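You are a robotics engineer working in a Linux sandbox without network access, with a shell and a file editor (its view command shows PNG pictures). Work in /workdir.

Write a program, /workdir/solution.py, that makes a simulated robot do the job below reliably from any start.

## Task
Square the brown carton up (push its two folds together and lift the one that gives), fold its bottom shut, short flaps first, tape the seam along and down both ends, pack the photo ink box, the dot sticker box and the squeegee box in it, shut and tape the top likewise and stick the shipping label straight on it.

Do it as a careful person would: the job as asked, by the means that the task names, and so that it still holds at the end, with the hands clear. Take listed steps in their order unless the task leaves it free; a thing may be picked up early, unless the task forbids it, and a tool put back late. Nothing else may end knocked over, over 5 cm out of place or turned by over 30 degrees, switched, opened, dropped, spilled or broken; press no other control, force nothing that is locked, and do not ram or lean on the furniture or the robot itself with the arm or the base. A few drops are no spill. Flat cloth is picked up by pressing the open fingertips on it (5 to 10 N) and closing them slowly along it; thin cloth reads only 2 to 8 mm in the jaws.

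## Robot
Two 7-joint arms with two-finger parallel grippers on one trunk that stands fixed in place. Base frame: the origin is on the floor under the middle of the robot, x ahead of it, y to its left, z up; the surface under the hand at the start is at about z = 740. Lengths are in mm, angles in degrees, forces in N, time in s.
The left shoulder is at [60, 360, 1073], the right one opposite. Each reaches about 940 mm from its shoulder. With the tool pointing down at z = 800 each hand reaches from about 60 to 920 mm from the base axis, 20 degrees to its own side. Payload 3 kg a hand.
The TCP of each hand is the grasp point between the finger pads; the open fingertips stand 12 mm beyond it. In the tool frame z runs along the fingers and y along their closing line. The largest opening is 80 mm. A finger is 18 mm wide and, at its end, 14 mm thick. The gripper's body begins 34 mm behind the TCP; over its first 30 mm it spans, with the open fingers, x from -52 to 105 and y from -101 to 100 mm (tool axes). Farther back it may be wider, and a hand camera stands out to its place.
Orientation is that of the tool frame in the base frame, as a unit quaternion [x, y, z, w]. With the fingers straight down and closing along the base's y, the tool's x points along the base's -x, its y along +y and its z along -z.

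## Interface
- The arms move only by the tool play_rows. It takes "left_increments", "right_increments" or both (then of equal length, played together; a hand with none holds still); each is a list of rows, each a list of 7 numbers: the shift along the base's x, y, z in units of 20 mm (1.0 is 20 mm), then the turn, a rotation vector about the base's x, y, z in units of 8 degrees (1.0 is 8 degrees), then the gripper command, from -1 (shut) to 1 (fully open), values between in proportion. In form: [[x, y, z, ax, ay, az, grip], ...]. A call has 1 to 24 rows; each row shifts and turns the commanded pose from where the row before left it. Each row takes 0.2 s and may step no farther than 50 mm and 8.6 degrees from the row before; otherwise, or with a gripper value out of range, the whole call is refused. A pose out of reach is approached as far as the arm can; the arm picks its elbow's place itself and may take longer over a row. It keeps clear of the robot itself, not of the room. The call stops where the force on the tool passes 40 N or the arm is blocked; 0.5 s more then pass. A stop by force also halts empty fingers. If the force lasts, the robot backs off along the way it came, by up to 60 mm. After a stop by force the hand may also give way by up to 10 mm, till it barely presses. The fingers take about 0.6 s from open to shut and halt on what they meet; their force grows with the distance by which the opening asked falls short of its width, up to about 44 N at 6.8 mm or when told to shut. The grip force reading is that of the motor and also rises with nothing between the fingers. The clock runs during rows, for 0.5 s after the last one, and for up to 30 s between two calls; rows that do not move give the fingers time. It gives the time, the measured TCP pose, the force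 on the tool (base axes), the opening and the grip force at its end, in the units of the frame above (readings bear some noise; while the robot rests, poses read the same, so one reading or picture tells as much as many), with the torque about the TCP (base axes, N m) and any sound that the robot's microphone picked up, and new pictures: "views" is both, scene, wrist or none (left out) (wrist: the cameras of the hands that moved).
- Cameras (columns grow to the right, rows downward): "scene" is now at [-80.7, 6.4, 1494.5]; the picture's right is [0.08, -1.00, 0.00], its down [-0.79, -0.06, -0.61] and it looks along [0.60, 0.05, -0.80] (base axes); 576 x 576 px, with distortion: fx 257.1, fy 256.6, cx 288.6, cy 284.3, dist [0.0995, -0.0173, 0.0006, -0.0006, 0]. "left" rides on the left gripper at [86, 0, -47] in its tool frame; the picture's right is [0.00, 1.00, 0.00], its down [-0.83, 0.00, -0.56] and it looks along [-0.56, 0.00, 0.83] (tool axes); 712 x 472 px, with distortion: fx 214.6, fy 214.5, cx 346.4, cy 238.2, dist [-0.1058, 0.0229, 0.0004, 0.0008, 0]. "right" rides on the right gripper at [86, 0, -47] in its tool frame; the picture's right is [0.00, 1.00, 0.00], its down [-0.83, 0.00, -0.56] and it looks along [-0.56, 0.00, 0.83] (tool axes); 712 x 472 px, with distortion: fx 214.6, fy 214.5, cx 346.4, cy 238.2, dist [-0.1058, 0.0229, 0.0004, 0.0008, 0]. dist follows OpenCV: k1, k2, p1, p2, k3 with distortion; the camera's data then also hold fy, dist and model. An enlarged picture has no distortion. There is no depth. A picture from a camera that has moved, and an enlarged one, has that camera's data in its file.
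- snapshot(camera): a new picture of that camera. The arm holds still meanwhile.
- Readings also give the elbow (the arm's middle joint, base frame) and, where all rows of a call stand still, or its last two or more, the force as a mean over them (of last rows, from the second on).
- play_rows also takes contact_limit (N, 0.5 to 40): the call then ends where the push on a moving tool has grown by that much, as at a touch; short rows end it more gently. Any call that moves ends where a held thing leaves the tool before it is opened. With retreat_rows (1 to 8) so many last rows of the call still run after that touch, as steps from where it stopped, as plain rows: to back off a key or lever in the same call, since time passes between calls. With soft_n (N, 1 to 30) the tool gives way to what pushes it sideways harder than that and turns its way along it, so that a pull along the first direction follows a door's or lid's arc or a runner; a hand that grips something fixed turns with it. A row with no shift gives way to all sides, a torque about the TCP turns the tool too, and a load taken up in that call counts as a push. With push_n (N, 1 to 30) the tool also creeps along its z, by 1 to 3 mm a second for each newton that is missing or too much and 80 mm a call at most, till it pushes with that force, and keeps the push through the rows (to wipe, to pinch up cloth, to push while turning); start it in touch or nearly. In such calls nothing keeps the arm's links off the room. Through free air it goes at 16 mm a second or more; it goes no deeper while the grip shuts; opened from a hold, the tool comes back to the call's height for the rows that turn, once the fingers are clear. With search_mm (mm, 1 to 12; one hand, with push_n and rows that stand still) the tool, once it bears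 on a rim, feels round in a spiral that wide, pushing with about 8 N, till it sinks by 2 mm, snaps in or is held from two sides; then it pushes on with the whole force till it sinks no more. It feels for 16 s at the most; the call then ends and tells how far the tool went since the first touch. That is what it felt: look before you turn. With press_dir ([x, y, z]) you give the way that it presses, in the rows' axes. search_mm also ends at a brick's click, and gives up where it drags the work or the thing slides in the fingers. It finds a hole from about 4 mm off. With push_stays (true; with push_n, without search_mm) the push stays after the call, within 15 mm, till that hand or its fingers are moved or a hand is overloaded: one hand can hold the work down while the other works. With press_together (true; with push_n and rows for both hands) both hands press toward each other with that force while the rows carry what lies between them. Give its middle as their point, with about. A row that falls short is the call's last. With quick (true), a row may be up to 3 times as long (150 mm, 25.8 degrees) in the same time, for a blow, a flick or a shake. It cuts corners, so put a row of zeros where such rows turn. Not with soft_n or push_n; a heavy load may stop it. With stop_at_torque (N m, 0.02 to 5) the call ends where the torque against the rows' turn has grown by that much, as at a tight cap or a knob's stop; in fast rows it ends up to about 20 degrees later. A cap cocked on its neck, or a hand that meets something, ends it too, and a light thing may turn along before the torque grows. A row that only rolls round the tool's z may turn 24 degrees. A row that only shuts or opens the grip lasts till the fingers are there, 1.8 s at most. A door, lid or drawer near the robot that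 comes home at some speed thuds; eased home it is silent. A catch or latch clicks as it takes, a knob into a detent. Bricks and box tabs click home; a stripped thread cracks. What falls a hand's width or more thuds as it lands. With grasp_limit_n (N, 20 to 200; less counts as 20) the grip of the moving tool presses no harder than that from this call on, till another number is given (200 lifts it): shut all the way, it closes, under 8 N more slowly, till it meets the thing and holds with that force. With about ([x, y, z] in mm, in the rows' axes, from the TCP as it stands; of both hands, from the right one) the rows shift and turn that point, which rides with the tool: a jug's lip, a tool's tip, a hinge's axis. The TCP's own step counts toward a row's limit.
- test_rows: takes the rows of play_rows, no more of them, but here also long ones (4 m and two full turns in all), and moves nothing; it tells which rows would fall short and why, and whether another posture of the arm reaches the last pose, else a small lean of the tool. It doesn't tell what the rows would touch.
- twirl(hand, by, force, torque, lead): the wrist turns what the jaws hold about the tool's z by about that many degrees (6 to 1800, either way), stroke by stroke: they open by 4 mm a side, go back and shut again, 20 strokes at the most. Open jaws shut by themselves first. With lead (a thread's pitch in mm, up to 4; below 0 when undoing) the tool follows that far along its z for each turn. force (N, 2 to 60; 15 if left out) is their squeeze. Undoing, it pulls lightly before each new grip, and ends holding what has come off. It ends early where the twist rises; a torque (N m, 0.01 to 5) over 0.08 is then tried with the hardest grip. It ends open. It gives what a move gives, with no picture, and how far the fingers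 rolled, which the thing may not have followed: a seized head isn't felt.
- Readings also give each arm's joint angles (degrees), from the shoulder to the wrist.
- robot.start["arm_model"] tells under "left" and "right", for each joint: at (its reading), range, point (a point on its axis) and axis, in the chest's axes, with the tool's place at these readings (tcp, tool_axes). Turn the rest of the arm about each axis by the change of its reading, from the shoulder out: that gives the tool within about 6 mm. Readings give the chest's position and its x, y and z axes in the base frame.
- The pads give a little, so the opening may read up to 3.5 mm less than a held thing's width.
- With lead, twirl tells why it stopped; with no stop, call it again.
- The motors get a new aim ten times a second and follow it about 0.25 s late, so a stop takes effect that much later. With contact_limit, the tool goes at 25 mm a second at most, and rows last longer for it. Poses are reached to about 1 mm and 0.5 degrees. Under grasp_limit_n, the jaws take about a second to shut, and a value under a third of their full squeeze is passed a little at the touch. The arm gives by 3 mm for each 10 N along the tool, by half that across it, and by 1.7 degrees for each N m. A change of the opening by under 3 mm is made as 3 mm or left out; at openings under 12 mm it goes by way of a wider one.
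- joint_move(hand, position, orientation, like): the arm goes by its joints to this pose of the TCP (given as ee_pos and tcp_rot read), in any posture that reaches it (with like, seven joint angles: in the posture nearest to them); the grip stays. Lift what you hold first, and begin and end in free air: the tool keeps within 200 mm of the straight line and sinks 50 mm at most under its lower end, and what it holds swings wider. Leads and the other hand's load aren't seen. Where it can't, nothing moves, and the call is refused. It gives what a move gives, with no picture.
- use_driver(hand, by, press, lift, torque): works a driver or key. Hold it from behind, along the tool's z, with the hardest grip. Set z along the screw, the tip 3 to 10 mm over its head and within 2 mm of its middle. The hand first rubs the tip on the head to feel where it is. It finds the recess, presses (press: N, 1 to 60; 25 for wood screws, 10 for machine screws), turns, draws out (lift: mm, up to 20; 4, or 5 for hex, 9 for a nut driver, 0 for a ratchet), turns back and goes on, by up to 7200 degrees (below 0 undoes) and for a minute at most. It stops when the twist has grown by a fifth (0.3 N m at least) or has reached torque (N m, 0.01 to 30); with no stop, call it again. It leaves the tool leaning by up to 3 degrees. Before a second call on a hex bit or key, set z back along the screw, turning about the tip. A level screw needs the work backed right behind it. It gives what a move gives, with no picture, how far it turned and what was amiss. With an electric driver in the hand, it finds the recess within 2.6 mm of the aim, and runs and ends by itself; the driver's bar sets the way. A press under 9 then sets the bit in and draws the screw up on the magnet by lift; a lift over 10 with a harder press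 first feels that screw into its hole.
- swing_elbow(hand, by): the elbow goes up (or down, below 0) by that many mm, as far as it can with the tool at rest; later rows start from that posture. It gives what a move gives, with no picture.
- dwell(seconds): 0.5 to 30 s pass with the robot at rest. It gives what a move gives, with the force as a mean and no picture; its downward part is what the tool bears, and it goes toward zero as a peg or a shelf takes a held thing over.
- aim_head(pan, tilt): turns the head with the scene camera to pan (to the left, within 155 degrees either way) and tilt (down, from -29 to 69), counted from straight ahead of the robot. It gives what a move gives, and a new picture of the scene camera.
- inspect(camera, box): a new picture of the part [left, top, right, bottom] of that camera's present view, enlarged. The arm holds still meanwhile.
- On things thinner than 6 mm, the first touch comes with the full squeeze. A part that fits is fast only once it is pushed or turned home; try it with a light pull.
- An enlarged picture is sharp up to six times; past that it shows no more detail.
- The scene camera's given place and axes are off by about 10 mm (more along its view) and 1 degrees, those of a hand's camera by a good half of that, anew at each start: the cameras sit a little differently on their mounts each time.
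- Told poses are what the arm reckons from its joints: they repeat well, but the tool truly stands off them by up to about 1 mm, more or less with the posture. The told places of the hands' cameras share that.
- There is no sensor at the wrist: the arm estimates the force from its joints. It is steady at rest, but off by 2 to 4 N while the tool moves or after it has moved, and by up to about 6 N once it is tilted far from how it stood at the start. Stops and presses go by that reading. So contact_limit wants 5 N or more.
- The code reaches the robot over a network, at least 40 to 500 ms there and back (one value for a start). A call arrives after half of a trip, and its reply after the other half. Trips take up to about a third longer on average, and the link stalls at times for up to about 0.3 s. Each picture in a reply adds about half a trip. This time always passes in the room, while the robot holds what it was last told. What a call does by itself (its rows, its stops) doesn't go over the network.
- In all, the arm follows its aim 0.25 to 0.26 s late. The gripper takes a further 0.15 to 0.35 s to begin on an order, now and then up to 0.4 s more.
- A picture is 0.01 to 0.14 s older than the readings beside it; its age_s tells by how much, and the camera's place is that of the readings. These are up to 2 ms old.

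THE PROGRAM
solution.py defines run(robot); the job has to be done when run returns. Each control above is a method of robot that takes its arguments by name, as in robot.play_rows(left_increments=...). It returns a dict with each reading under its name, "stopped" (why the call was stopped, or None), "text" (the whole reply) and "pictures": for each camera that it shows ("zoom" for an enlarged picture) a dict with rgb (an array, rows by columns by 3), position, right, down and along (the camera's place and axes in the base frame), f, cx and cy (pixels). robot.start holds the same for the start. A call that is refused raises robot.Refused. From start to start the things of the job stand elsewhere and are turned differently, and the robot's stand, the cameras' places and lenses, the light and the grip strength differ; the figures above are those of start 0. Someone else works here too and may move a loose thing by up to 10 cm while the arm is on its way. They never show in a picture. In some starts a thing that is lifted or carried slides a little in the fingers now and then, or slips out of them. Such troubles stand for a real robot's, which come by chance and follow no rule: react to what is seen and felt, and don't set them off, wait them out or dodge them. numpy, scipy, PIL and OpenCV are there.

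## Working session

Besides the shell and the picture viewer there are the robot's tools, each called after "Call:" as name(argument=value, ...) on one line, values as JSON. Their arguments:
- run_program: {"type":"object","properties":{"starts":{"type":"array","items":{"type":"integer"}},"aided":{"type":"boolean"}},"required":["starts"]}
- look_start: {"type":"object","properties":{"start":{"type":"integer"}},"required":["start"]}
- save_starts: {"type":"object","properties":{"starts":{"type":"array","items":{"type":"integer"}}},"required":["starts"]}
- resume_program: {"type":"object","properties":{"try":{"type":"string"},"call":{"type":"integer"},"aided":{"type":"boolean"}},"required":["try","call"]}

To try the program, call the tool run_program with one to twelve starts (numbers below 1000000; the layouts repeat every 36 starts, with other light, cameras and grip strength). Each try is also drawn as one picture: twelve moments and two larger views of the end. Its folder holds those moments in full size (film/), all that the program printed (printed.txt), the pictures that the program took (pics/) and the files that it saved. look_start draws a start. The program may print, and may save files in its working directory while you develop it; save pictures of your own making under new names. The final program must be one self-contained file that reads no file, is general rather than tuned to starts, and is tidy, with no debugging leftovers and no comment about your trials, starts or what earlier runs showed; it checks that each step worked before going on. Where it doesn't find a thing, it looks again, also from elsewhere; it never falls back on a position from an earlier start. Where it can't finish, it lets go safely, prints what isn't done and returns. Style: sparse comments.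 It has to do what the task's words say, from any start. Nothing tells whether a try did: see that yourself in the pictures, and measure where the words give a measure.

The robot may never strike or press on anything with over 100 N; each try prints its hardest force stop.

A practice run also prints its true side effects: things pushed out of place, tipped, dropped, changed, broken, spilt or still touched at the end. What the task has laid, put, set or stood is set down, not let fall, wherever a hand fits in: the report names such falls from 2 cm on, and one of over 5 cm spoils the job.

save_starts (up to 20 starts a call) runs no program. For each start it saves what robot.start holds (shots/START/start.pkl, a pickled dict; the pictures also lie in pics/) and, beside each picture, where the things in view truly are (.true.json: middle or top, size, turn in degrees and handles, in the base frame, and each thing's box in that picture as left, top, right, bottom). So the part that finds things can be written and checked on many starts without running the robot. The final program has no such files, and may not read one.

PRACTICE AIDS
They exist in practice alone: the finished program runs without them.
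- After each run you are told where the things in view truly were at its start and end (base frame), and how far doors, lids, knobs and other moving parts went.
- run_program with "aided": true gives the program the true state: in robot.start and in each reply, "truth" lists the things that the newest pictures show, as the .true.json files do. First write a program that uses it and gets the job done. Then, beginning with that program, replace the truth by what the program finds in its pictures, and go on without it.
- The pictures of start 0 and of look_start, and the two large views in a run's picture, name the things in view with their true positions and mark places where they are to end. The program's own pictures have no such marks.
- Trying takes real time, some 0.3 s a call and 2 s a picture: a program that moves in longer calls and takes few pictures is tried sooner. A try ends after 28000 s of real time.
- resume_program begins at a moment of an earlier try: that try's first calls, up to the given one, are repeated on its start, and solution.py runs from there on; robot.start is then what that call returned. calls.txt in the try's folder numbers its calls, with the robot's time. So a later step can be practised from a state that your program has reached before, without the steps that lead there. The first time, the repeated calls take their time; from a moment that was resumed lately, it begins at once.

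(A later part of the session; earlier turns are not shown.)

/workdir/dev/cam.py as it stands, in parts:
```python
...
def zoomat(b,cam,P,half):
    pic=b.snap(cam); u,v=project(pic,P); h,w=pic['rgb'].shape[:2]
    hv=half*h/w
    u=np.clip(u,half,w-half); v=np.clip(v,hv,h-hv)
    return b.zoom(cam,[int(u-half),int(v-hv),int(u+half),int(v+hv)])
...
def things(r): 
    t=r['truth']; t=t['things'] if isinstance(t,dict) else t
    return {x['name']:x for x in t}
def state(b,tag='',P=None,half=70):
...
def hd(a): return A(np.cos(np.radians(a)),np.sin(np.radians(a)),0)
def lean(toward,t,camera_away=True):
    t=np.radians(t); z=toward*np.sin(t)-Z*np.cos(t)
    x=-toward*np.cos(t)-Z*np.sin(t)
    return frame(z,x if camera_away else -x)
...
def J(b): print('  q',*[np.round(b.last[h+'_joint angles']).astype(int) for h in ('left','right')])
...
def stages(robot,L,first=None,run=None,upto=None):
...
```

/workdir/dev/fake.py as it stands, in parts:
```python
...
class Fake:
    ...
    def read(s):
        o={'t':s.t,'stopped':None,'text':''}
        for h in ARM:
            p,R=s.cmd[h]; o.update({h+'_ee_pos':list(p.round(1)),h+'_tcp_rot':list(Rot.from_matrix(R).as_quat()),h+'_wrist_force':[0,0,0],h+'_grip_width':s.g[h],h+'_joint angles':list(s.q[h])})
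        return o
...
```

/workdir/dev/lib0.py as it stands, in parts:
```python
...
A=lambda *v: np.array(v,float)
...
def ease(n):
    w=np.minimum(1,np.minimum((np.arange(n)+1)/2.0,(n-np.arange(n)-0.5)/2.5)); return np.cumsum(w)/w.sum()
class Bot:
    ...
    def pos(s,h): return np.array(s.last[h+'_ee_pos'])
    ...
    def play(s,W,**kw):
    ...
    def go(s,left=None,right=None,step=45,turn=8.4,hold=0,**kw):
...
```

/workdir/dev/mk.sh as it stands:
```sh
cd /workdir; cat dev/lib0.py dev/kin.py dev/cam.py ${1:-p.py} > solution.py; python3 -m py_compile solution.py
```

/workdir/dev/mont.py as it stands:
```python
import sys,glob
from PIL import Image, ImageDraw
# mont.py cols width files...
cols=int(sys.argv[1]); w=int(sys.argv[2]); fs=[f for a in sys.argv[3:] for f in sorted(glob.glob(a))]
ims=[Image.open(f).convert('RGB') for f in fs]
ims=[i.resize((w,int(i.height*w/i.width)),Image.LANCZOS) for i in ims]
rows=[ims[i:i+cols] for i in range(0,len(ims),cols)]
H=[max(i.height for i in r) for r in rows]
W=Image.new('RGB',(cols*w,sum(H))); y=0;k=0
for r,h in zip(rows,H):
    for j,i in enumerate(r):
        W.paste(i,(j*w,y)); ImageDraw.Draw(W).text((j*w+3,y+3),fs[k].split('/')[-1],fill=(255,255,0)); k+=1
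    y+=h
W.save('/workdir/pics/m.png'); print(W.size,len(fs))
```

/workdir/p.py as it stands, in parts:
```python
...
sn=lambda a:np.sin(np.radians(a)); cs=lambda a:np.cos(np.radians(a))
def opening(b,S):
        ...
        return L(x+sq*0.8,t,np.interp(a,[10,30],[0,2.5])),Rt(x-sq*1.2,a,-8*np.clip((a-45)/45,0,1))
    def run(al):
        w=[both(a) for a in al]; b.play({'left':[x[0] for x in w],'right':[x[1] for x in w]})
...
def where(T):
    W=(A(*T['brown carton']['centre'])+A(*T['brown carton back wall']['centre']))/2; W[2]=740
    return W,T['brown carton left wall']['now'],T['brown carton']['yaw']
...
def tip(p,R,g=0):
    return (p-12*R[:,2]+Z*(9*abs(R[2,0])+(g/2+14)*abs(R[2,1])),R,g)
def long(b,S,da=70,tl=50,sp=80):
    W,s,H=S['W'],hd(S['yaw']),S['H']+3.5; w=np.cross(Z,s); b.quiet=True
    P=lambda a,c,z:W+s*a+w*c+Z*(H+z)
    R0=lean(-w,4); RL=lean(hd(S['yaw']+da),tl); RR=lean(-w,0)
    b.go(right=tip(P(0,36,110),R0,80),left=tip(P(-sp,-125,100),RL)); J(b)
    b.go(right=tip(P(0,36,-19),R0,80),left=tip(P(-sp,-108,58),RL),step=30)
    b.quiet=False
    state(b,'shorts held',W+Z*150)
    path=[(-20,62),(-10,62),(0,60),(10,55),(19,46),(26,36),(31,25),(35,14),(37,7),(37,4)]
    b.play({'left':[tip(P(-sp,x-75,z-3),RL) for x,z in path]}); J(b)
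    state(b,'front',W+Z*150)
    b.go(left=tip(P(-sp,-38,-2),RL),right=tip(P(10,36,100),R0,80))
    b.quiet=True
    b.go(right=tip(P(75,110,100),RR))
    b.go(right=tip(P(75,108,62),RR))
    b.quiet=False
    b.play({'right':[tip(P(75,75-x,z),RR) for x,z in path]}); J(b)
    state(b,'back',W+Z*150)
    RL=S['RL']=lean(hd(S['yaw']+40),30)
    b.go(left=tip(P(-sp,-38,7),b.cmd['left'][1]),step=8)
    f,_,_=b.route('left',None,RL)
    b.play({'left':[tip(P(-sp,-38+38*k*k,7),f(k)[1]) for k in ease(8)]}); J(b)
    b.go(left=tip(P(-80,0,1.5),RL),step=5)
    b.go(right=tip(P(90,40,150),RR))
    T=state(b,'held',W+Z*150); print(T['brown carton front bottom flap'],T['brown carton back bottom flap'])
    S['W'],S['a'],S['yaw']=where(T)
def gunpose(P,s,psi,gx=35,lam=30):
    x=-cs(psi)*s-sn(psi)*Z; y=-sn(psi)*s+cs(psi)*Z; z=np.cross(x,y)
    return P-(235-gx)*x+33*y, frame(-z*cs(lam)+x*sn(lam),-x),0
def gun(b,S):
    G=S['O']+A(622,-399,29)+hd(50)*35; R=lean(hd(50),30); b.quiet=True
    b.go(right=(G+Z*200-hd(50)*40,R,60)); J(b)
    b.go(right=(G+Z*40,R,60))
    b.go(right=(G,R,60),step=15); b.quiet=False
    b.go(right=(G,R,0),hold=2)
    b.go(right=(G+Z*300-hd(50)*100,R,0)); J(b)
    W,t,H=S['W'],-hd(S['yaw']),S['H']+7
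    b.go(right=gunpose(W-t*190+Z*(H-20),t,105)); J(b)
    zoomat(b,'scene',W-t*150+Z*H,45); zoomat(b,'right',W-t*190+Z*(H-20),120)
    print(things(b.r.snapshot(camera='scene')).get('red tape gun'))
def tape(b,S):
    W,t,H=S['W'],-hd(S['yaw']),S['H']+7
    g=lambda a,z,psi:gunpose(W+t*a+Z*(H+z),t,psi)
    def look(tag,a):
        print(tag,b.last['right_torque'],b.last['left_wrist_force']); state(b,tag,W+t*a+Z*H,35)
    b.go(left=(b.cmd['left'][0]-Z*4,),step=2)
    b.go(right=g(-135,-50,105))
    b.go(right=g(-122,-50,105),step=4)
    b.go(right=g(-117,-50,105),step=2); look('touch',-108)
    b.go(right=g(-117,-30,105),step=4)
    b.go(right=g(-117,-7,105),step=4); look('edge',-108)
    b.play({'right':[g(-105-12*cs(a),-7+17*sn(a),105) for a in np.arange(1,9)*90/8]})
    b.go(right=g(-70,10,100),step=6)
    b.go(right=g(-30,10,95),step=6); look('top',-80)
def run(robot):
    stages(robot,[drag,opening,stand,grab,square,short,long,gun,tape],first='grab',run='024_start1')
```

View /workdir/pics/m.png

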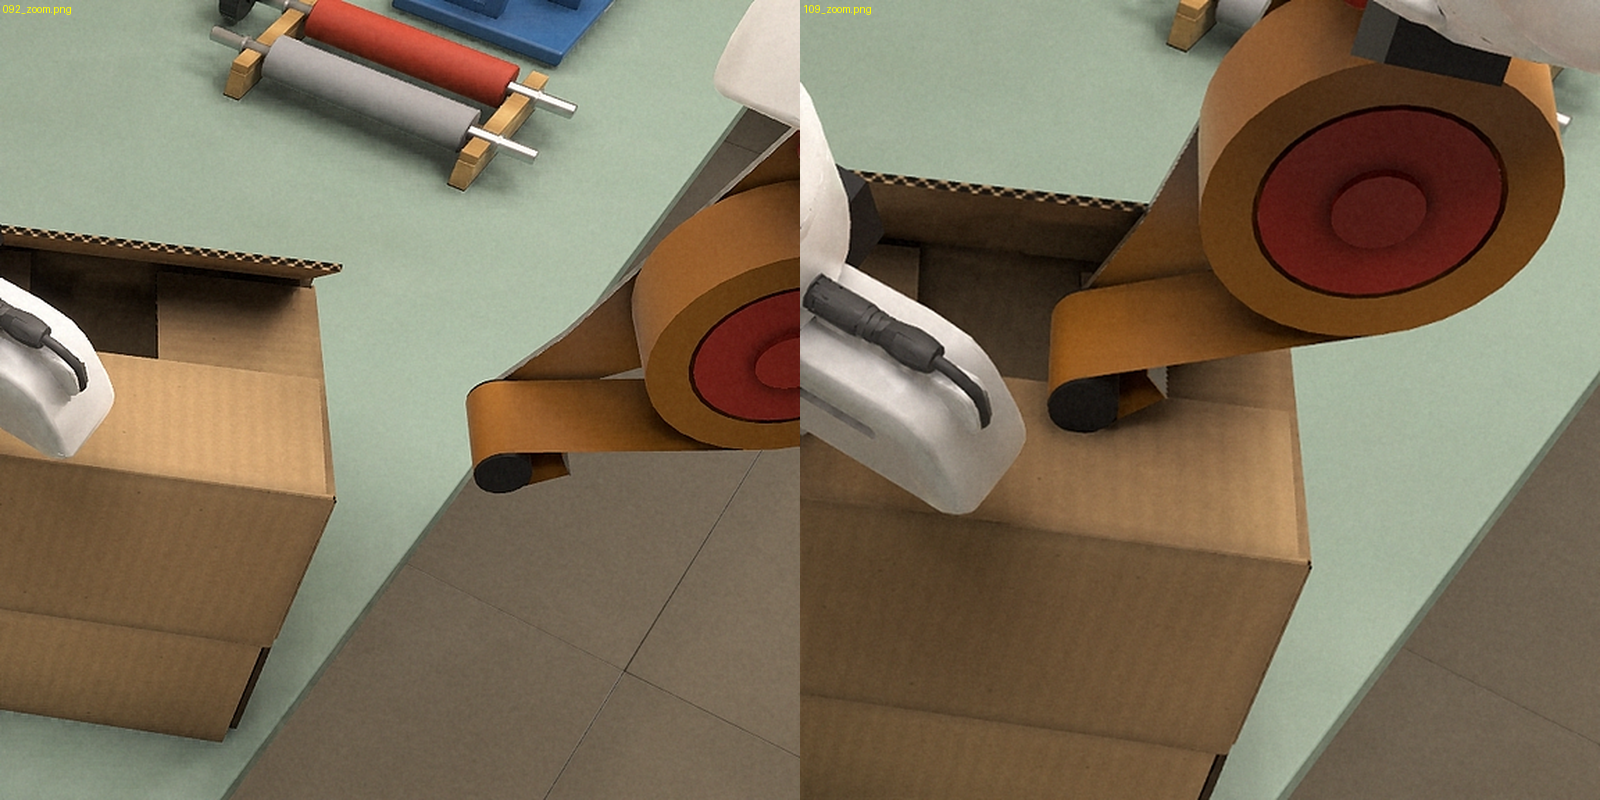

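```bash
cd /workdir; python3 - <<'E'
s=open('p.py').read()
a=s.index('def long(b,S'); e=s.index('def gunpose')
s=s[:a]+'''def long(b,S,da=70,tl=50,sp=80):
    W,s,H=S['W'],hd(S['yaw']),S['H']+3.5; w=np.cross(Z,s); b.quiet=True
    P=lambda a,c,z:W+s*a+w*c+Z*(H+z)
    R0=lean(-w,4); RL=lean(hd(S['yaw']+da),tl); RR=lean(-s,12)
    b.go(right=tip(P(0,36,110),R0,80),left=tip(P(-sp,-125,100),RL)); J(b)
    b.go(right=tip(P(0,36,-19),R0,80),left=tip(P(-sp,-108,58),RL),step=30)
    path=[(-20,62),(-10,62),(0,60),(10,55),(19,46),(26,36),(31,25),(35,14),(37,7),(37,4)]
    b.play({'left':[tip(P(-sp,x-75,z-3),RL) for x,z in path]})
    b.go(left=tip(P(-sp,-38,-3),RL),right=tip(P(10,36,100),R0,80))
    b.go(right=tip(P(70,80,100),RR,30))
    b.go(right=tip(P(70,80,60),RR,30))
    b.quiet=False
    b.play({'right':[tip(P(70,60-60*sn(a)+3.5*cs(a),60*cs(a)+2*sn(a)),RR,30) for a in -12+102*ease(13)]}); J(b)
    state(b,'back',W+Z*150)
    RL=S['RL']=lean(hd(S['yaw']+25),30)
    b.go(left=tip(P(-sp,-38,25),b.cmd['left'][1]),right=tip(P(70,0,0),RR,30))
    b.go(left=tip(P(-85,0,20),RL,30)); J(b)
    b.go(left=tip(P(-85,0,-1),RL,30),step=10)
    b.go(right=tip(P(90,0,150),RR))
    T=state(b,'held',W+Z*150)
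    S['W'],S['a'],S['yaw']=where(T)
'''+s[e:]
a=s.index('def tape(b,S'); e=s.index('def run(')
s=s[:a]+'''def tape(b,S):
    W,t,H=S['W'],-hd(S['yaw']),S['H']+7
    g=lambda a,z,psi:gunpose(W+t*a+Z*(H+z),t,psi)
    def look(tag,a):
        print(tag,b.last['right_torque'],b.last['left_wrist_force']); T=state(b,tag,W+t*a+Z*H,35); print([(n,x) for n,x in T.items() if 'tape' in n and 'gun' not in n])
    b.go(left=(b.cmd['left'][0]-Z*4,),step=2)
    b.go(right=g(-135,-50,105))
    b.go(right=g(-122,-50,105),step=4)
    b.go(right=g(-111,-50,105),step=3); look('touch',-108)
    b.go(right=g(-111,-7,105),step=5); look('edge',-108)
    b.play({'right':[g(-101-10*cs(a),-7+15*sn(a),105) for a in np.arange(1,9)*90/8]})
    b.go(right=g(-70,8,100),step=6); look('top',-80)
    b.go(right=g(-20,5,95),step=6); look('top',-80)
'''+s[e:]
s=s.replace("first='grab',run='024_start1'","first='short',run='029_start1'")
s=s.replace("""    zoomat(b,'scene',W-t*150+Z*H,45); zoomat(b,'right',W-t*190+Z*(H-20),120)
    print(things(b.r.snapshot(camera='scene')).get('red tape gun'))
""","")
open('p.py','w').write(s)
E
sh dev/mk.sh
```

```text
Sorry: IndentationError: unindent does not match any outer indentation level (solution.py, line 338)
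```

Call:
resume_program(try="029_start1", call=47, aided=true)

```text
start 1: the program crashed; ended at 86 s after 0 calls; force stops 0; side effects: none; picture: runs/030_start1/film.png
truly, at the start (base frame, mm): brown carton middle [562.0, -244.0, 742.0], turned -45.0 degrees; photo ink box middle [346.0, -192.0, 761.0], turned -134.0 degrees; brown carton inside top [531.0, -275.0, 818.0], turned -45.0 degrees; dot sticker box middle [436.0, -50.0, 759.0], turned -100.0 degrees; squeegee box middle [716.0, -85.0, 752.0], turned 94.0 degrees; shipping label middle [548.0, 11.0, 815.0], turned -45.0 degrees; label feeder middle [566.0, 29.0, 777.0], turned -45.0 degrees; brown carton back bottom flap middle [605.0, -413.0, 751.0], turned to 0.0 degrees (shut 90.0, open 0.0); brown carton front bottom flap middle [499.0, -307.0, 742.0], turned to 0.0 degrees (shut 90.0, open 0.0); brown carton left bottom flap middle [481.0, -283.0, 748.0], turned to 0.0 degrees (shut 90.0, open 0.0); brown carton left top flap middle [601.0, -163.0, 748.0], turned to 0.0 degrees (shut 90.0, open 0.0); brown carton back wall middle [668.0, -350.0, 751.0], turned to 178.0 degrees (shut 90.0, open 0.0); brown carton front top flap middle [625.0, -181.0, 742.0], turned to 0.0 degrees (shut 90.0, open 0.0); light switch rocker middle [872.0, 165.0, 1193.0], turned to 7.0 degrees (shut -7.0, open 7.0); brown carton left wall middle [541.0, -223.0, 748.0], turned to 2.0 degrees (shut 90.0, open 0.0); carton leaflet middle [915.0, -40.0, 873.0], turned -45.0 degrees
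truly, at the end (base frame, mm): brown carton middle [484.0, -299.0, 866.0], turned -90.0 degrees; photo ink box middle [346.0, -192.0, 761.0], turned -134.0 degrees; brown carton inside top [560.0, -298.0, 911.0], turned -90.0 degrees; dot sticker box middle [436.0, -50.0, 759.0], turned -100.0 degrees; squeegee box middle [716.0, -85.0, 752.0], turned 94.0 degrees; shipping label middle [548.0, 11.0, 815.0], turned -45.0 degrees; brown carton left bottom flap middle [559.0, -229.0, 928.0], turned to 66.5 degrees (shut 90.0, open 0.0); brown carton right bottom flap middle [563.0, -373.0, 929.0], turned to 66.4 degrees (shut 90.0, open 0.0); brown carton left wall middle [560.0, -195.0, 866.0], turned to 87.4 degrees (shut 90.0, open 0.0); brown carton right wall middle [561.0, -408.0, 866.0], turned to 87.4 degrees (shut 90.0, open 0.0); brown carton front bottom flap middle [484.0, -299.0, 955.0], turned to 0.5 degrees (shut 90.0, open 0.0); brown carton back bottom flap middle [637.0, -304.0, 955.0], turned to 0.3 degrees (shut 90.0, open 0.0); brown carton back wall middle [637.0, -304.0, 866.0], turned to 92.6 degrees (shut 90.0, open 0.0); brown carton left top flap middle [560.0, -194.0, 782.0], turned to -1.0 degrees (shut 90.0, open 0.0); brown carton right top flap middle [561.0, -408.0, 782.0], turned to -0.0 degrees (shut 90.0, open 0.0); brown carton front top flap middle [484.0, -299.0, 778.0], turned to 0.8 degrees (shut 90.0, open 0.0)
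truly, parts that move: brown carton back bottom flap turns from 90 (shut) to 0 (open) degrees: 0 at the start, -0.7 to 1.1 on the way, 0.3 at the end; brown carton front bottom flap turns from 90 (shut) to 0 (open) degrees: 0 at the start, -0.1 to 1.4 on the way, 0.5 at the end; brown carton left bottom flap turns from 90 (shut) to 0 (open) degrees: 0 at the start, -2.4 to 128.9 on the way, 66.5 at the end; brown carton left top flap turns from 90 (shut) to 0 (open) degrees: 0 at the start, -1 to 0 on the way, -1 at the end; brown carton back wall turns from 90 (shut) to 0 (open) degrees: 178 at the start, 49.7 to 178 on the way, 92.6 at the end; brown carton front top flap turns from 90 (shut) to 0 (open) degrees: 0 at the start, -0.2 to 0.8 on the way, 0.8 at the end; light switch rocker turns from -7 (shut) to 7 (open) degrees: 7 at the start, 7 to 7 on the way, 7 at the end; brown carton left wall turns from 90 (shut) to 0 (open) degrees: 2 at the start, 2 to 130.3 on the way, 87.4 at the end
Traceback (most recent call last):
  File "solution.py", line 338
    b.quiet=True
                ^
IndentationError: unindent does not match any outer indentation level
```

```bash
cd /workdir; grep -n "^def \|^s=" p.py; sed -n '/^def tip/,/^def gunpose/p' p.py | head -50
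```

```text
1:def drag(b,S):
13:def opening(b,S):
37:def stand(b,S):
59:def pinch(W,a,yaw=-45,z=0,g=0,t=18,e=62):
62:def shear(b,W,a0,a1,**k):
65:def grab(b,S):
76:def where(T):
79:def both(b,w,**k): return b.play({h:[x[h] for x in w] for h in ('left','right')},**k)
80:def square(b,S):
91:def short(b,S):
105:def tip(p,R,g=0):
107:def long(b,S,da=70,tl=50,sp=80):
128:def gunpose(P,s,psi,gx=35,lam=30):
131:def gun(b,S):
140:def tape(b,S):
153:def run(al):
168:def stand(b,S):
190:def pinch(W,a,yaw=-45,z=0,g=0,t=18,e=62):
193:def shear(b,W,a0,a1,**k):
196:def grab(b,S):
207:def where(T):
210:def both(b,w,**k): return b.play({h:[x[h] for x in w] for h in ('left','right')},**k)
211:def square(b,S):
222:def short(b,S):
236:def tip(p,R,g=0):
238:def long(b,S,da=70,tl=50,sp=80):
259:def gunpose(P,s,psi,gx=35,lam=30):
262:def gun(b,S):
271:def tape(b,S):
285:def run(robot):
def tip(p,R,g=0):
    return (p-12*R[:,2]+Z*(9*abs(R[2,0])+(g/2+14)*abs(R[2,1])),R,g)
def long(b,S,da=70,tl=50,sp=80):
    W,s,H=S['W'],hd(S['yaw']),S['H']+3.5; w=np.cross(Z,s); b.quiet=True
    P=lambda a,c,z:W+s*a+w*c+Z*(H+z)
    R0=lean(-w,4); RL=lean(hd(S['yaw']+da),tl); RR=lean(-s,12)
    b.go(right=tip(P(0,36,110),R0,80),left=tip(P(-sp,-125,100),RL)); J(b)
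    b.go(right=tip(P(0,36,-19),R0,80),left=tip(P(-sp,-108,58),RL),step=30)
    path=[(-20,62),(-10,62),(0,60),(10,55),(19,46),(26,36),(31,25),(35,14),(37,7),(37,4)]
    b.play({'left':[tip(P(-sp,x-75,z-3),RL) for x,z in path]})
    b.go(left=tip(P(-sp,-38,-3),RL),right=tip(P(10,36,100),R0,80))
    b.go(right=tip(P(70,80,100),RR,30))
    b.go(right=tip(P(70,80,60),RR,30))
    b.quiet=False
    b.play({'right':[tip(P(70,60-60*sn(a)+3.5*cs(a),60*cs(a)+2*sn(a)),RR,30) for a in -12+102*ease(13)]}); J(b)
    state(b,'back',W+Z*150)
    RL=S['RL']=lean(hd(S['yaw']+25),30)
    b.go(left=tip(P(-sp,-38,25),b.cmd['left'][1]),right=tip(P(70,0,0),RR,30))
    b.go(left=tip(P(-85,0,20),RL,30)); J(b)
    b.go(left=tip(P(-85,0,-1),RL,30),step=10)
    b.go(right=tip(P(90,0,150),RR))
    T=state(b,'held',W+Z*150)
    S['W'],S['a'],S['yaw']=where(T)
def gunpose(P,s,psi,gx=35,lam=30):
def tip(p,R,g=0):
    return (p-12*R[:,2]+Z*(9*abs(R[2,0])+(g/2+14)*abs(R[2,1])),R,g)
def long(b,S,da=70,tl=50,sp=80):
    W,s,H=S['W'],hd(S['yaw']),S['H']+3.5; w=np.cross(Z,s); b.quiet=True
    P=lambda a,c,z:W+s*a+w*c+Z*(H+z)
    R0=lean(-w,4); RL=lean(hd(S['yaw']+da),tl); RR=lean(-s,12)
    b.go(right=tip(P(0,36,110),R0,80),left=tip(P(-sp,-125,100),RL)); J(b)
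    b.go(right=tip(P(0,36,-19),R0,80),left=tip(P(-sp,-108,58),RL),step=30)
    path=[(-20,62),(-10,62),(0,60),(10,55),(19,46),(26,36),(31,25),(35,14),(37,7),(37,4)]
    b.play({'left':[tip(P(-sp,x-75,z-3),RL) for x,z in path]})
    b.go(left=tip(P(-sp,-38,-3),RL),right=tip(P(10,36,100),R0,80))
    b.go(right=tip(P(70,80,100),RR,30))
    b.go(right=tip(P(70,80,60),RR,30))
    b.quiet=False
    b.play({'right':[tip(P(70,60-60*sn(a)+3.5*cs(a),60*cs(a)+2*sn(a)),RR,30) for a in -12+102*ease(13)]}); J(b)
    state(b,'back',W+Z*150)
    RL=S['RL']=lean(hd(S['yaw']+25),30)
    b.go(left=tip(P(-sp,-38,25),b.cmd['left'][1]),right=tip(P(70,0,0),RR,30))
    b.go(left=tip(P(-85,0,20),RL,30)); J(b)
    b.go(left=tip(P(-85,0,-1),RL,30),step=10)
    b.go(right=tip(P(90,0,150),RR))
    T=state(b,'held',W+Z*150)
    S['W'],S['a'],S['yaw']=where(T)
def gunpose(P,s,psi,gx=35,lam=30):
```

```bash
cd /workdir; mkdir -p st; sed -n 1,104p p.py > st/10_erect.py; sed -n 105,127p p.py > st/20_long.py; sed -n 128,139p p.py > st/30_gun.py; sed -n 140,152p p.py > st/40_tape.py; tail -2 p.py > st/99_run.py; cat st/40_tape.py st/99_run.py; echo 'cd /workdir; cat st/*.py > p.py; cat dev/lib0.py dev/kin.py dev/cam.py p.py > solution.py; python3 -m py_compile solution.py && echo built' > dev/mk.sh; sh dev/mk.sh
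```

```text
def tape(b,S):
    W,t,H=S['W'],-hd(S['yaw']),S['H']+7
    g=lambda a,z,psi:gunpose(W+t*a+Z*(H+z),t,psi)
    def look(tag,a):
        print(tag,b.last['right_torque'],b.last['left_wrist_force']); T=state(b,tag,W+t*a+Z*H,35); print([(n,x) for n,x in T.items() if 'tape' in n and 'gun' not in n])
    b.go(left=(b.cmd['left'][0]-Z*4,),step=2)
    b.go(right=g(-135,-50,105))
    b.go(right=g(-122,-50,105),step=4)
    b.go(right=g(-111,-50,105),step=3); look('touch',-108)
    b.go(right=g(-111,-7,105),step=5); look('edge',-108)
    b.play({'right':[g(-101-10*cs(a),-7+15*sn(a),105) for a in np.arange(1,9)*90/8]})
    b.go(right=g(-70,8,100),step=6); look('top',-80)
    b.go(right=g(-20,5,95),step=6); look('top',-80)
def run(robot):
    stages(robot,[drag,opening,stand,grab,square,short,long,gun,tape],first='short',run='029_start1')
built
```

Call:
resume_program(try="029_start1", call=47, aided=true)

```text
start 1: the program ran to its end; ended at 152 s after 31 calls; force stops 0; side effects: order back bottom is still touched; order front bottom is still touched; order gun is still touched; picture: runs/031_start1/film.png
truly, at the start (base frame, mm): brown carton middle [562.0, -244.0, 742.0], turned -45.0 degrees; photo ink box middle [346.0, -192.0, 761.0], turned -134.0 degrees; brown carton inside top [531.0, -275.0, 818.0], turned -45.0 degrees; dot sticker box middle [436.0, -50.0, 759.0], turned -100.0 degrees; squeegee box middle [716.0, -85.0, 752.0], turned 94.0 degrees; shipping label middle [548.0, 11.0, 815.0], turned -45.0 degrees; label feeder middle [566.0, 29.0, 777.0], turned -45.0 degrees; brown carton back bottom flap middle [605.0, -413.0, 751.0], turned to 0.0 degrees (shut 90.0, open 0.0); brown carton front bottom flap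 middle [499.0, -307.0, 742.0], turned to 0.0 degrees (shut 90.0, open 0.0); brown carton left bottom flap middle [481.0, -283.0, 748.0], turned to 0.0 degrees (shut 90.0, open 0.0); brown carton left top flap middle [601.0, -163.0, 748.0], turned to 0.0 degrees (shut 90.0, open 0.0); brown carton back wall middle [668.0, -350.0, 751.0], turned to 178.0 degrees (shut 90.0, open 0.0); brown carton front top flap middle [625.0, -181.0, 742.0], turned to 0.0 degrees (shut 90.0, open 0.0); light switch rocker middle [872.0, 165.0, 1193.0], turned to 7.0 degrees (shut -7.0, open 7.0); brown carton left wall middle [541.0, -223.0, 748.0], turned to 2.0 degrees (shut 90.0, open 0.0); carton leaflet middle [915.0, -40.0, 873.0], turned -45.0 degrees
truly, at the end (base frame, mm): brown carton middle [474.0, -295.0, 868.0], turned -96.0 degrees; photo ink box middle [346.0, -192.0, 761.0], turned -134.0 degrees; brown carton inside top [551.0, -302.0, 912.0], turned -96.0 degrees; dot sticker box middle [436.0, -50.0, 759.0], turned -100.0 degrees; squeegee box middle [716.0, -85.0, 752.0], turned 94.0 degrees; shipping label middle [548.0, 11.0, 815.0], turned -45.0 degrees; brown carton left bottom flap middle [559.0, -232.0, 914.0], turned to 90.0 degrees (shut 90.0, open 0.0); brown carton left wall middle [562.0, -195.0, 866.0], turned to 91.6 degrees (shut 90.0, open 0.0); red tape gun middle [535.0, -415.0, 1066.0], turned -105.0 degrees; brown carton back bottom flap middle [590.0, -302.0, 918.0], turned to 90.3 degrees (shut 90.0, open 0.0); brown carton front bottom flap middle [512.0, -298.0, 918.0], turned to 90.3 degrees (shut 90.0, open 0.0); brown carton back wall middle [627.0, -306.0, 868.0], turned to 88.4 degrees (shut 90.0, open 0.0); brown carton left top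 flap middle [562.0, -195.0, 781.0], turned to -1.0 degrees (shut 90.0, open 0.0); brown carton right bottom flap middle [543.0, -368.0, 915.0], turned to 90.0 degrees (shut 90.0, open 0.0); brown carton back top flap middle [626.0, -307.0, 779.0], turned to 2.6 degrees (shut 90.0, open 0.0); brown carton front top flap middle [474.0, -296.0, 779.0], turned to -0.4 degrees (shut 90.0, open 0.0)
truly, parts that move: brown carton back bottom flap turns from 90 (shut) to 0 (open) degrees: 0 at the start, 0 to 90.3 on the way, 90.3 at the end; brown carton front bottom flap turns from 90 (shut) to 0 (open) degrees: 0 at the start, 0 to 90.3 on the way, 90.3 at the end; brown carton left bottom flap turns from 90 (shut) to 0 (open) degrees: 0 at the start, 0 to 107.5 on the way, 90 at the end; brown carton left top flap turns from 90 (shut) to 0 (open) degrees: 0 at the start, -1 to 0 on the way, -1 at the end; brown carton back wall turns from 90 (shut) to 0 (open) degrees: 178 at the start, 88.2 to 178 on the way, 88.4 at the end; brown carton front top flap turns from 90 (shut) to 0 (open) degrees: 0 at the start, -0.4 to 2.4 on the way, -0.4 at the end; light switch rocker turns from -7 (shut) to 7 (open) degrees: 7 at the start, 7 to 7 on the way, 7 at the end; brown carton left wall turns from 90 (shut) to 0 (open) degrees: 2 at the start, 2 to 91.8 on the way, 91.6 at the end
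  q [ 51  16  10 113 -78  33 103] [ -29    3   36  120   -1   62 -173]
t106.7 r [557.9, -373.1, 935.5] F[-1  1  9] w31 
  q [ 48  33   5 101 -91  26 111] [ -35    4   30  136   14   41 -105]
back [472.0, -297.0, 866.0] -96.0 90 kbf86 kw88 fbf90 ftf1 lbf90 ltf-1 lw92 rbf90 rtf-0 rw92
t108.6 l [513.0, -216.6, 954.7] F[-3  2  0] w0 | r [558.6, -373.4, 933.9] F[ 0  1 11] w31 
t111.0 l [556.7, -209.5, 950.0] F[ 0  1 -2] w30 
  q [  9  44  44  97 -41  24   6] [ -34    5   30  136   14   41 -105]
t112.4 l [557.0, -210.0, 933.3] F[-2  2  7] w30 
t114.3 r [557.5, -393.4, 1080.1] F[1 0 2] w0 
held [473.0, -297.0, 866.0] -96.0 90 kbf90 ktf2 kw88 fbf90 ftf0 lbf90 ltf-1 lw92 rbf90 rw92
== long call 60 real 44
  q [ 10  46  42  97 -42  22   6] [-35  48  22  71  14  55 -78]
t123.5 r [846.3, -535.6, 768.6] F[0 0 0] w22 
t126.2 r [782.4, -612.2, 1068.3] F[ 0  2 -5] w22 
  q [ 10  46  42  97 -42  22   6] [-41  39  23  70  15  65 -79]
t132.0 r [518.3, -574.7, 1084.8] F[ 0  0 -4] w22 
  q [ 10  46  42  97 -42  22   6] [-134   67   95  146 -102   14 -130]
== gun call 66 real 83
t133.4 l [557.5, -210.5, 933.2] F[-2  1 12] w30 
t134.8 r [524.1, -519.6, 1054.6] F[ 0 -1 -4] w22 
t136.6 r [525.6, -506.7, 1054.4] F[ 1  0 -5] w22 
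t138.6 r [526.9, -498.0, 1054.6] F[ 0 -4 -5] w22 
touch [-0.97, -0.2, -0.01] [-1.2, 2.6, 14.3]
touch [474.0, -297.0, 867.0] -96.0 90 kbf90 ktf2 kw88 fbf90 ftf-0 lbf90 ltf-1 lw92 rbf90
[]
  SOUND rip, rip
t142.2 r [526.6, -497.0, 1098.0] F[ 0 -5 -5] w22 
edge [-0.61, -0.11, -0.05] [-1.6, 3.3, 13.5]
edge [474.0, -297.0, 867.0] -96.0 90 kbf90 ktf2 kw88 fbf90 ftf-0 lbf90 ltf-1 lw92 rbf90
[]
  SOUND rip
t145.1 r [527.8, -488.7, 1113.7] F[ 0 -7 -1] w23 
  SOUND rip
t147.9 r [532.6, -441.4, 1119.6] F[-1 -7 -4] w26 
top [-1.41, -0.27, -0.13] [-2.4, 6.5, 14.7]
top [474.0, -296.0, 867.0] -96.0 90 kbf90 ktf2 kw88 fbf90 ftf-0 lbf90 ltf-1 lw92 rbf90
[]
t151.7 r [539.8, -375.4, 1121.5] F[ 2 -9 -5] w33 
top [-1.64, -0.5, 0.27] [-1.0, 8.4, 13.6]
top [474.0, -295.0, 868.0] -96.0 90 kbf90 ktf3 kw88 fbf90 ftf-0 lbf90 ltf-1 lw92 rbf90
[]
== tape call 78 real 130
```

```bash
cd /workdir; python3 dev/mont.py 3 560 $(ls runs/031*/pics/*zoom.png | tail -6); grep -h "rip" runs/031*/log.jsonl | python3 -c "
import sys,json
for l in sys.stdin:
    n,k,kw,x,t=json.loads(l)
    if t: print(n,t[-300:])"
```

```text
(1680, 1120) 6
```

View /workdir/pics/m.png

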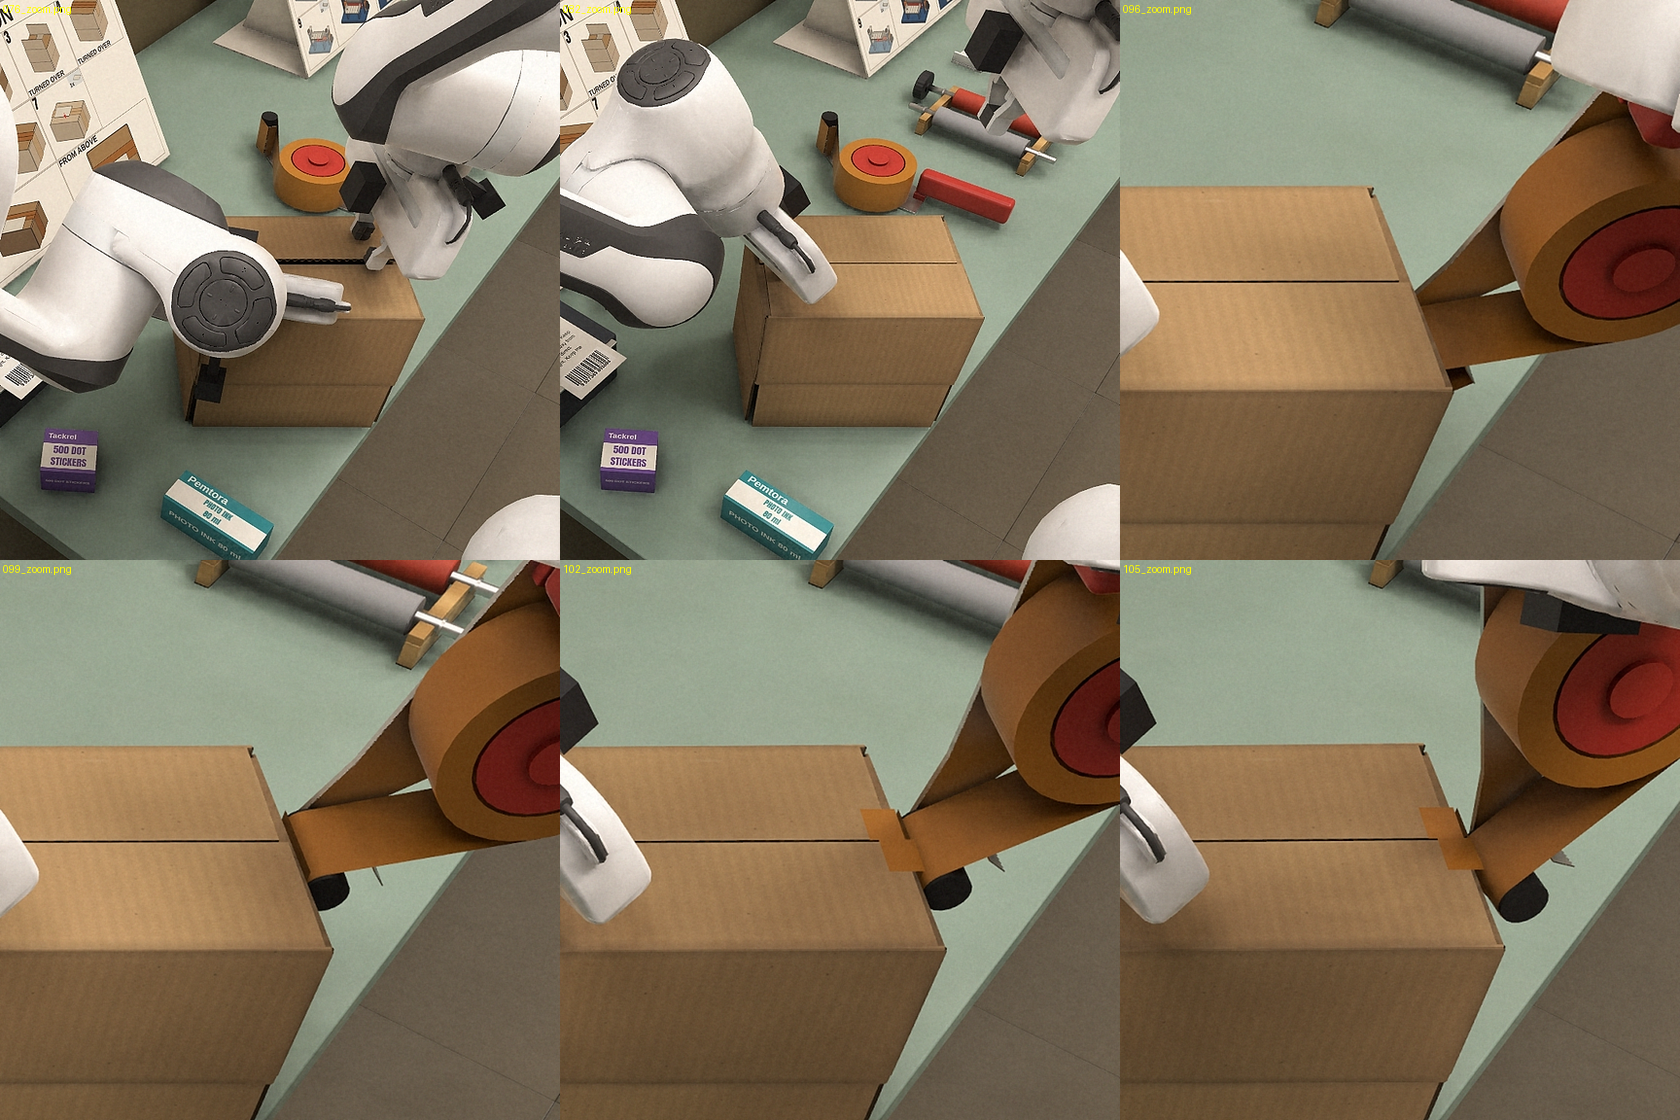

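```bash
cd /workdir; cat > st/40_tape.py <<'E'
def tape(b,S):
    W,t,H=S['W'],-hd(S['yaw']),S['H']+7; b.quiet=False
    g=lambda a,z,psi:gunpose(W+t*a+Z*(H+z),t,psi)
    def look(tag,a,h=35):
        print(tag,b.last['right_torque'],b.last['left_wrist_force']); T=state(b,tag,W+t*a+Z*H,h)
    def run(*K):
        P=[]
        for k0,k1 in zip(K,K[1:]):
            n=int(max(np.hypot(k1[0]-k0[0],k1[1]-k0[1])/7,abs(k1[2]-k0[2])/4))+1
            P+=[g(*(A(*k0)+(A(*k1)-k0)*(i+1)/n)) for i in range(n)]
        b.play({'right':P}); print('  ',K[-1],b.last['right_torque'])
    b.go(left=(b.cmd['left'][0]-Z*4,),step=2)
    b.go(right=g(-135,-46,105))
    b.go(right=g(-122,-46,105),step=4)
    b.go(right=g(-112,-46,105),step=3)
    run((-112,-46,105),(-112,-3,98))
    run((-112,-3,98),(-114,4,88),(-112,9,78))
    run((-112,9,78),(-105,10,72),(-95,9.5,68)); look('edge',-80)
    run((-95,9.5,68),(-40,9,68)); look('top',-60)
    b.go(left=(b.pos('left')+Z*40+t*60,)); b.go(left=(A(480,250,1100),))
    look('free',0,50)
    run((-40,9,68),(30,8,50)); look('top',0,50)
    run((30,8,50),(95,6,35)); look('top',40,50); J(b)
def tape2(b,S):
    W,t,H=S['W'],-hd(S['yaw']),S['H']+7; b.quiet=False
    g=lambda a,z,psi:gunpose(W+t*a+Z*(H+z),t,psi)
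    def look(tag,a,h=35):
        print(tag,b.last['right_torque']); T=state(b,tag,W+t*a+Z*H,h)
    def run(*K):
        P=[]
        for k0,k1 in zip(K,K[1:]):
            n=int(max(np.hypot(k1[0]-k0[0],k1[1]-k0[1])/7,abs(k1[2]-k0[2])/4))+1
            P+=[g(*(A(*k0)+(A(*k1)-k0)*(i+1)/n)) for i in range(n)]
        b.play({'right':P}); print('  ',K[-1],b.last['right_torque'])
    run((95,6,35),(108,6.5,33),(116,3,30),(119,-5,30)); look('edge',60,50)
    run((119,-5,30),(118,-50,30)); look('wall',60,50); J(b)
    run((118,-50,30),(118,-50,60)); look('cut',60,50)
    run((118,-50,60),(125,-50,85)); look('cut',60,50); J(b)
    run((125,-50,85),(200,-20,85)); look('off',60,60)
E
cat > st/99_run.py <<'E'
def run(robot):
    stages(robot,[drag,opening,stand,grab,square,short,long,gun,tape,tape2],first='gun',run='031_start1')
E
sh dev/mk.sh
```

```text
built
```

Call:
resume_program(try="031_start1", call=66, aided=true)

```text
start 1: the program ran to its end; ended at 174 s after 27 calls; force stops 0; side effects: order gun is still touched; picture: runs/032_start1/film.png
truly, at the start (base frame, mm): brown carton middle [562.0, -244.0, 742.0], turned -45.0 degrees; photo ink box middle [346.0, -192.0, 761.0], turned -134.0 degrees; brown carton inside top [531.0, -275.0, 818.0], turned -45.0 degrees; dot sticker box middle [436.0, -50.0, 759.0], turned -100.0 degrees; squeegee box middle [716.0, -85.0, 752.0], turned 94.0 degrees; shipping label middle [548.0, 11.0, 815.0], turned -45.0 degrees; label feeder middle [566.0, 29.0, 777.0], turned -45.0 degrees; brown carton back bottom flap middle [605.0, -413.0, 751.0], turned to 0.0 degrees (shut 90.0, open 0.0); brown carton front bottom flap middle [499.0, -307.0, 742.0], turned to 0.0 degrees (shut 90.0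, open 0.0); brown carton left bottom flap middle [481.0, -283.0, 748.0], turned to 0.0 degrees (shut 90.0, open 0.0); brown carton left top flap middle [601.0, -163.0, 748.0], turned to 0.0 degrees (shut 90.0, open 0.0); brown carton back wall middle [668.0, -350.0, 751.0], turned to 178.0 degrees (shut 90.0, open 0.0); brown carton front top flap middle [625.0, -181.0, 742.0], turned to 0.0 degrees (shut 90.0, open 0.0); light switch rocker middle [872.0, 165.0, 1193.0], turned to 7.0 degrees (shut -7.0, open 7.0); brown carton left wall middle [541.0, -223.0, 748.0], turned to 2.0 degrees (shut 90.0, open 0.0); carton leaflet middle [915.0, -40.0, 873.0], turned -45.0 degrees
truly, at the end (base frame, mm): brown carton middle [487.0, -318.0, 866.0], turned -93.0 degrees; photo ink box middle [346.0, -192.0, 761.0], turned -134.0 degrees; brown carton inside top [563.0, -322.0, 911.0], turned -93.0 degrees; dot sticker box middle [436.0, -50.0, 759.0], turned -100.0 degrees; squeegee box middle [716.0, -85.0, 752.0], turned 94.0 degrees; shipping label middle [548.0, 11.0, 815.0], turned -45.0 degrees; red tape gun middle [532.0, -138.0, 1052.0], turned -178.0 degrees; brown carton left bottom flap middle [568.0, -251.0, 913.0], turned to 90.0 degrees (shut 90.0, open 0.0); brown carton left wall middle [569.0, -213.0, 866.0], turned to 91.6 degrees (shut 90.0, open 0.0); brown carton back bottom flap middle [602.0, -320.0, 917.0], turned to 90.3 degrees (shut 90.0, open 0.0); brown carton front bottom flap middle [525.0, -320.0, 917.0], turned to 90.3 degrees (shut 90.0, open 0.0); door lever middle [609.0, 483.0, 1021.0], turned to -0.0 degrees (shut 0.0, open 40.0); brown carton back wall middle [640.0, -322.0, 866.0], turned to 88.4 degrees (shut 90.0, open 0.0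); brown carton right bottom flap middle [559.0, -388.0, 913.0], turned to 90.0 degrees (shut 90.0, open 0.0); brown carton left top flap middle [569.0, -212.0, 782.0], turned to -0.9 degrees (shut 90.0, open 0.0); label feeder middle [566.0, 29.0, 777.0], turned -45.0 degrees
truly, parts that move: brown carton back bottom flap turns from 90 (shut) to 0 (open) degrees: 0 at the start, 0 to 90.3 on the way, 90.3 at the end; brown carton front bottom flap turns from 90 (shut) to 0 (open) degrees: 0 at the start, 0 to 90.3 on the way, 90.3 at the end; brown carton left bottom flap turns from 90 (shut) to 0 (open) degrees: 0 at the start, 0 to 107.5 on the way, 90 at the end; brown carton left top flap turns from 90 (shut) to 0 (open) degrees: 0 at the start, -1 to 0 on the way, -0.9 at the end; brown carton back wall turns from 90 (shut) to 0 (open) degrees: 178 at the start, 88.2 to 178 on the way, 88.4 at the end; brown carton front top flap turns from 90 (shut) to 0 (open) degrees: 0 at the start, -0.2 to 2.4 on the way, 1.1 at the end; light switch rocker turns from -7 (shut) to 7 (open) degrees: 7 at the start, 7 to 7 on the way, 7 at the end; brown carton left wall turns from 90 (shut) to 0 (open) degrees: 2 at the start, 2 to 91.8 on the way, 91.6 at the end
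5, -404.7, 1132.2] F[ 0 -1 -3] w22 
   (-112, 9, 78) [-0.27, -0.16, -0.04]
  SOUND rip
t144.6 r [540.8, -352.5, 1130.4] F[-1 -2  6] w22 
   (-95, 9.5, 68) [-0.65, -0.16, 0.1]
edge [-0.65, -0.16, 0.1] [1.2, 0.5, 13.1]
edge [474.0, -297.0, 866.0] -96.0 90 kbf90 ktf2 kw88 fbf90 ftf-0 lbf90 ltf-1 lw92 rbf90
  SOUND rip, rip
t147.4 r [546.4, -298.7, 1130.5] F[-2 -2  7] w22 
   (-40, 9, 68) [-0.76, -0.24, 0.12]
top [-0.76, -0.24, 0.12] [0.7, 1.5, 13.5]
top [474.0, -297.0, 866.0] -96.0 90 kbf90 ktf2 kw88 fbf90 ftf0 lbf90 ltf-1 lw92 rbf90
t149.3 l [562.3, -149.7, 970.5] F[-2  0 -3] w30 
t152.5 l [478.6, 251.5, 1098.1] F[-1  3 -2] w30 
free [-0.59, -0.24, 0.14] [-1.1, 2.9, -2.0]
free [472.0, -297.0, 866.0] -96.0 90 kbf90 ktf1 kw88 fbf90 ftf1 lbf90 lw92 rbf90 rw92
  SOUND rip, rip
t155.9 r [559.7, -169.5, 1104.2] F[0 0 5] w22 
   (30, 8, 50) [-0.6, -0.03, 0.04]
top [-0.6, -0.03, 0.04] [-1.6, 3.0, -0.5]
top [472.0, -296.0, 866.0] -96.0 90 kbf90 ktf1 kw88 fbf90 lbf90 ltf-1 lw92 rbf90 rw92
  SOUND rip, rip
t159.1 r [571.2, -63.5, 1068.5] F[-2 -2  1] w22 
   (95, 6, 35) [-0.77, -0.36, 0.15]
top [-0.77, -0.36, 0.15] [-1.5, 2.5, -0.3]
top [472.0, -296.0, 866.0] -96.0 90 kbf90 ktf1 kw88 fbf90 lbf90 ltf-1 lw92 rbf90
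  q [-108   58  120  149  -36   49  -27] [ -93  -10  137  125  -81   65 -111]
== tape call 83 real 98
t161.6 r [575.0, -27.7, 1045.0] F[-1 -2  4] w23 
   (119, -5, 30) [-1.18, -0.29, 0.38]
edge [-1.18, -0.29, 0.38]
edge [472.0, -296.0, 866.0] -96.0 90 kbf90 kw88 fbf90 lbf90 ltf-1 lw92 rbf90
  SOUND rip
t164.2 r [574.8, -28.2, 1001.2] F[0 1 7] w29 
   (118, -50, 30) [-1.69, -0.11, 0.23]
wall [-1.69, -0.11, 0.23]
wall [472.0, -296.0, 866.0] -96.0 90 kbf90 ktf1 kw88 fbf90 lbf90 ltf-1 lw92 rbf90
  q [-108   58  120  149  -36   49  -27] [ -94  -25  140  119  -76   62 -110]
t167.1 r [566.1, -111.8, 1063.1] F[ 1  0 11] w34 
   (118, -50, 60) [-1.79, 0.58, 0.13]
cut [-1.79, 0.58, 0.13]
cut [471.0, -296.0, 866.0] -96.0 90 kbf90 ktf0 kw88 fbf90 lbf90 ltf-1 lw92 rbf90
  SOUND snap
t169.8 r [558.4, -193.4, 1072.2] F[ 1 -1 -3] w22 
   (125, -50, 85) [0.01, -0.28, -0.04]
cut [0.01, -0.28, -0.04]
cut [487.0, -318.0, 866.0] -93.0 90 kbf90 kw88 fbf90 ftf1 lbf90 ltf-1 lw92 rbf90 rw92
  q [-108   58  120  149  -36   49  -27] [-104   24  128  146 -110   42  -70]
t173.4 r [566.7, -119.0, 1102.6] F[ 0  0 -4] w22 
   (200, -20, 85) [-0.05, -0.51, -0.06]
off [-0.05, -0.51, -0.06]
off [487.0, -318.0, 866.0] -93.0 90 kbf90 kw88 fbf90 lbf90 ltf-1 lw92 rbf90 rw92
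== tape2 call 93 real 120
```

```bash
cd /workdir; head -14 runs/032*/printed.txt; python3 dev/mont.py 4 450 $(ls runs/032*/pics/*zoom.png | tail -10 | sed -n '1p;3,5p;7,10p')
```

```text
t133.4 l [557.4, -210.6, 933.4] F[-2  1 12] w30 
t134.8 r [524.0, -520.0, 1058.9] F[ 0 -1 -3] w22 
t136.6 r [525.6, -506.8, 1058.3] F[ 1  0 -5] w22 
  SOUND rip
t138.6 r [526.2, -498.5, 1058.5] F[ 0 -5 -5] w22 
  SOUND rip
t141.0 r [528.5, -474.9, 1110.4] F[ 0 -4 -3] w22 
   (-112, -3, 98) [-0.76, 0.07, 0.02]
t143.0 r [535.5, -404.7, 1132.2] F[ 0 -1 -3] w22 
   (-112, 9, 78) [-0.27, -0.16, -0.04]
  SOUND rip
t144.6 r [540.8, -352.5, 1130.4] F[-1 -2  6] w22 
   (-95, 9.5, 68) [-0.65, -0.16, 0.1]
edge [-0.65, -0.16, 0.1] [1.2, 0.5, 13.1]
(1800, 900) 8
```

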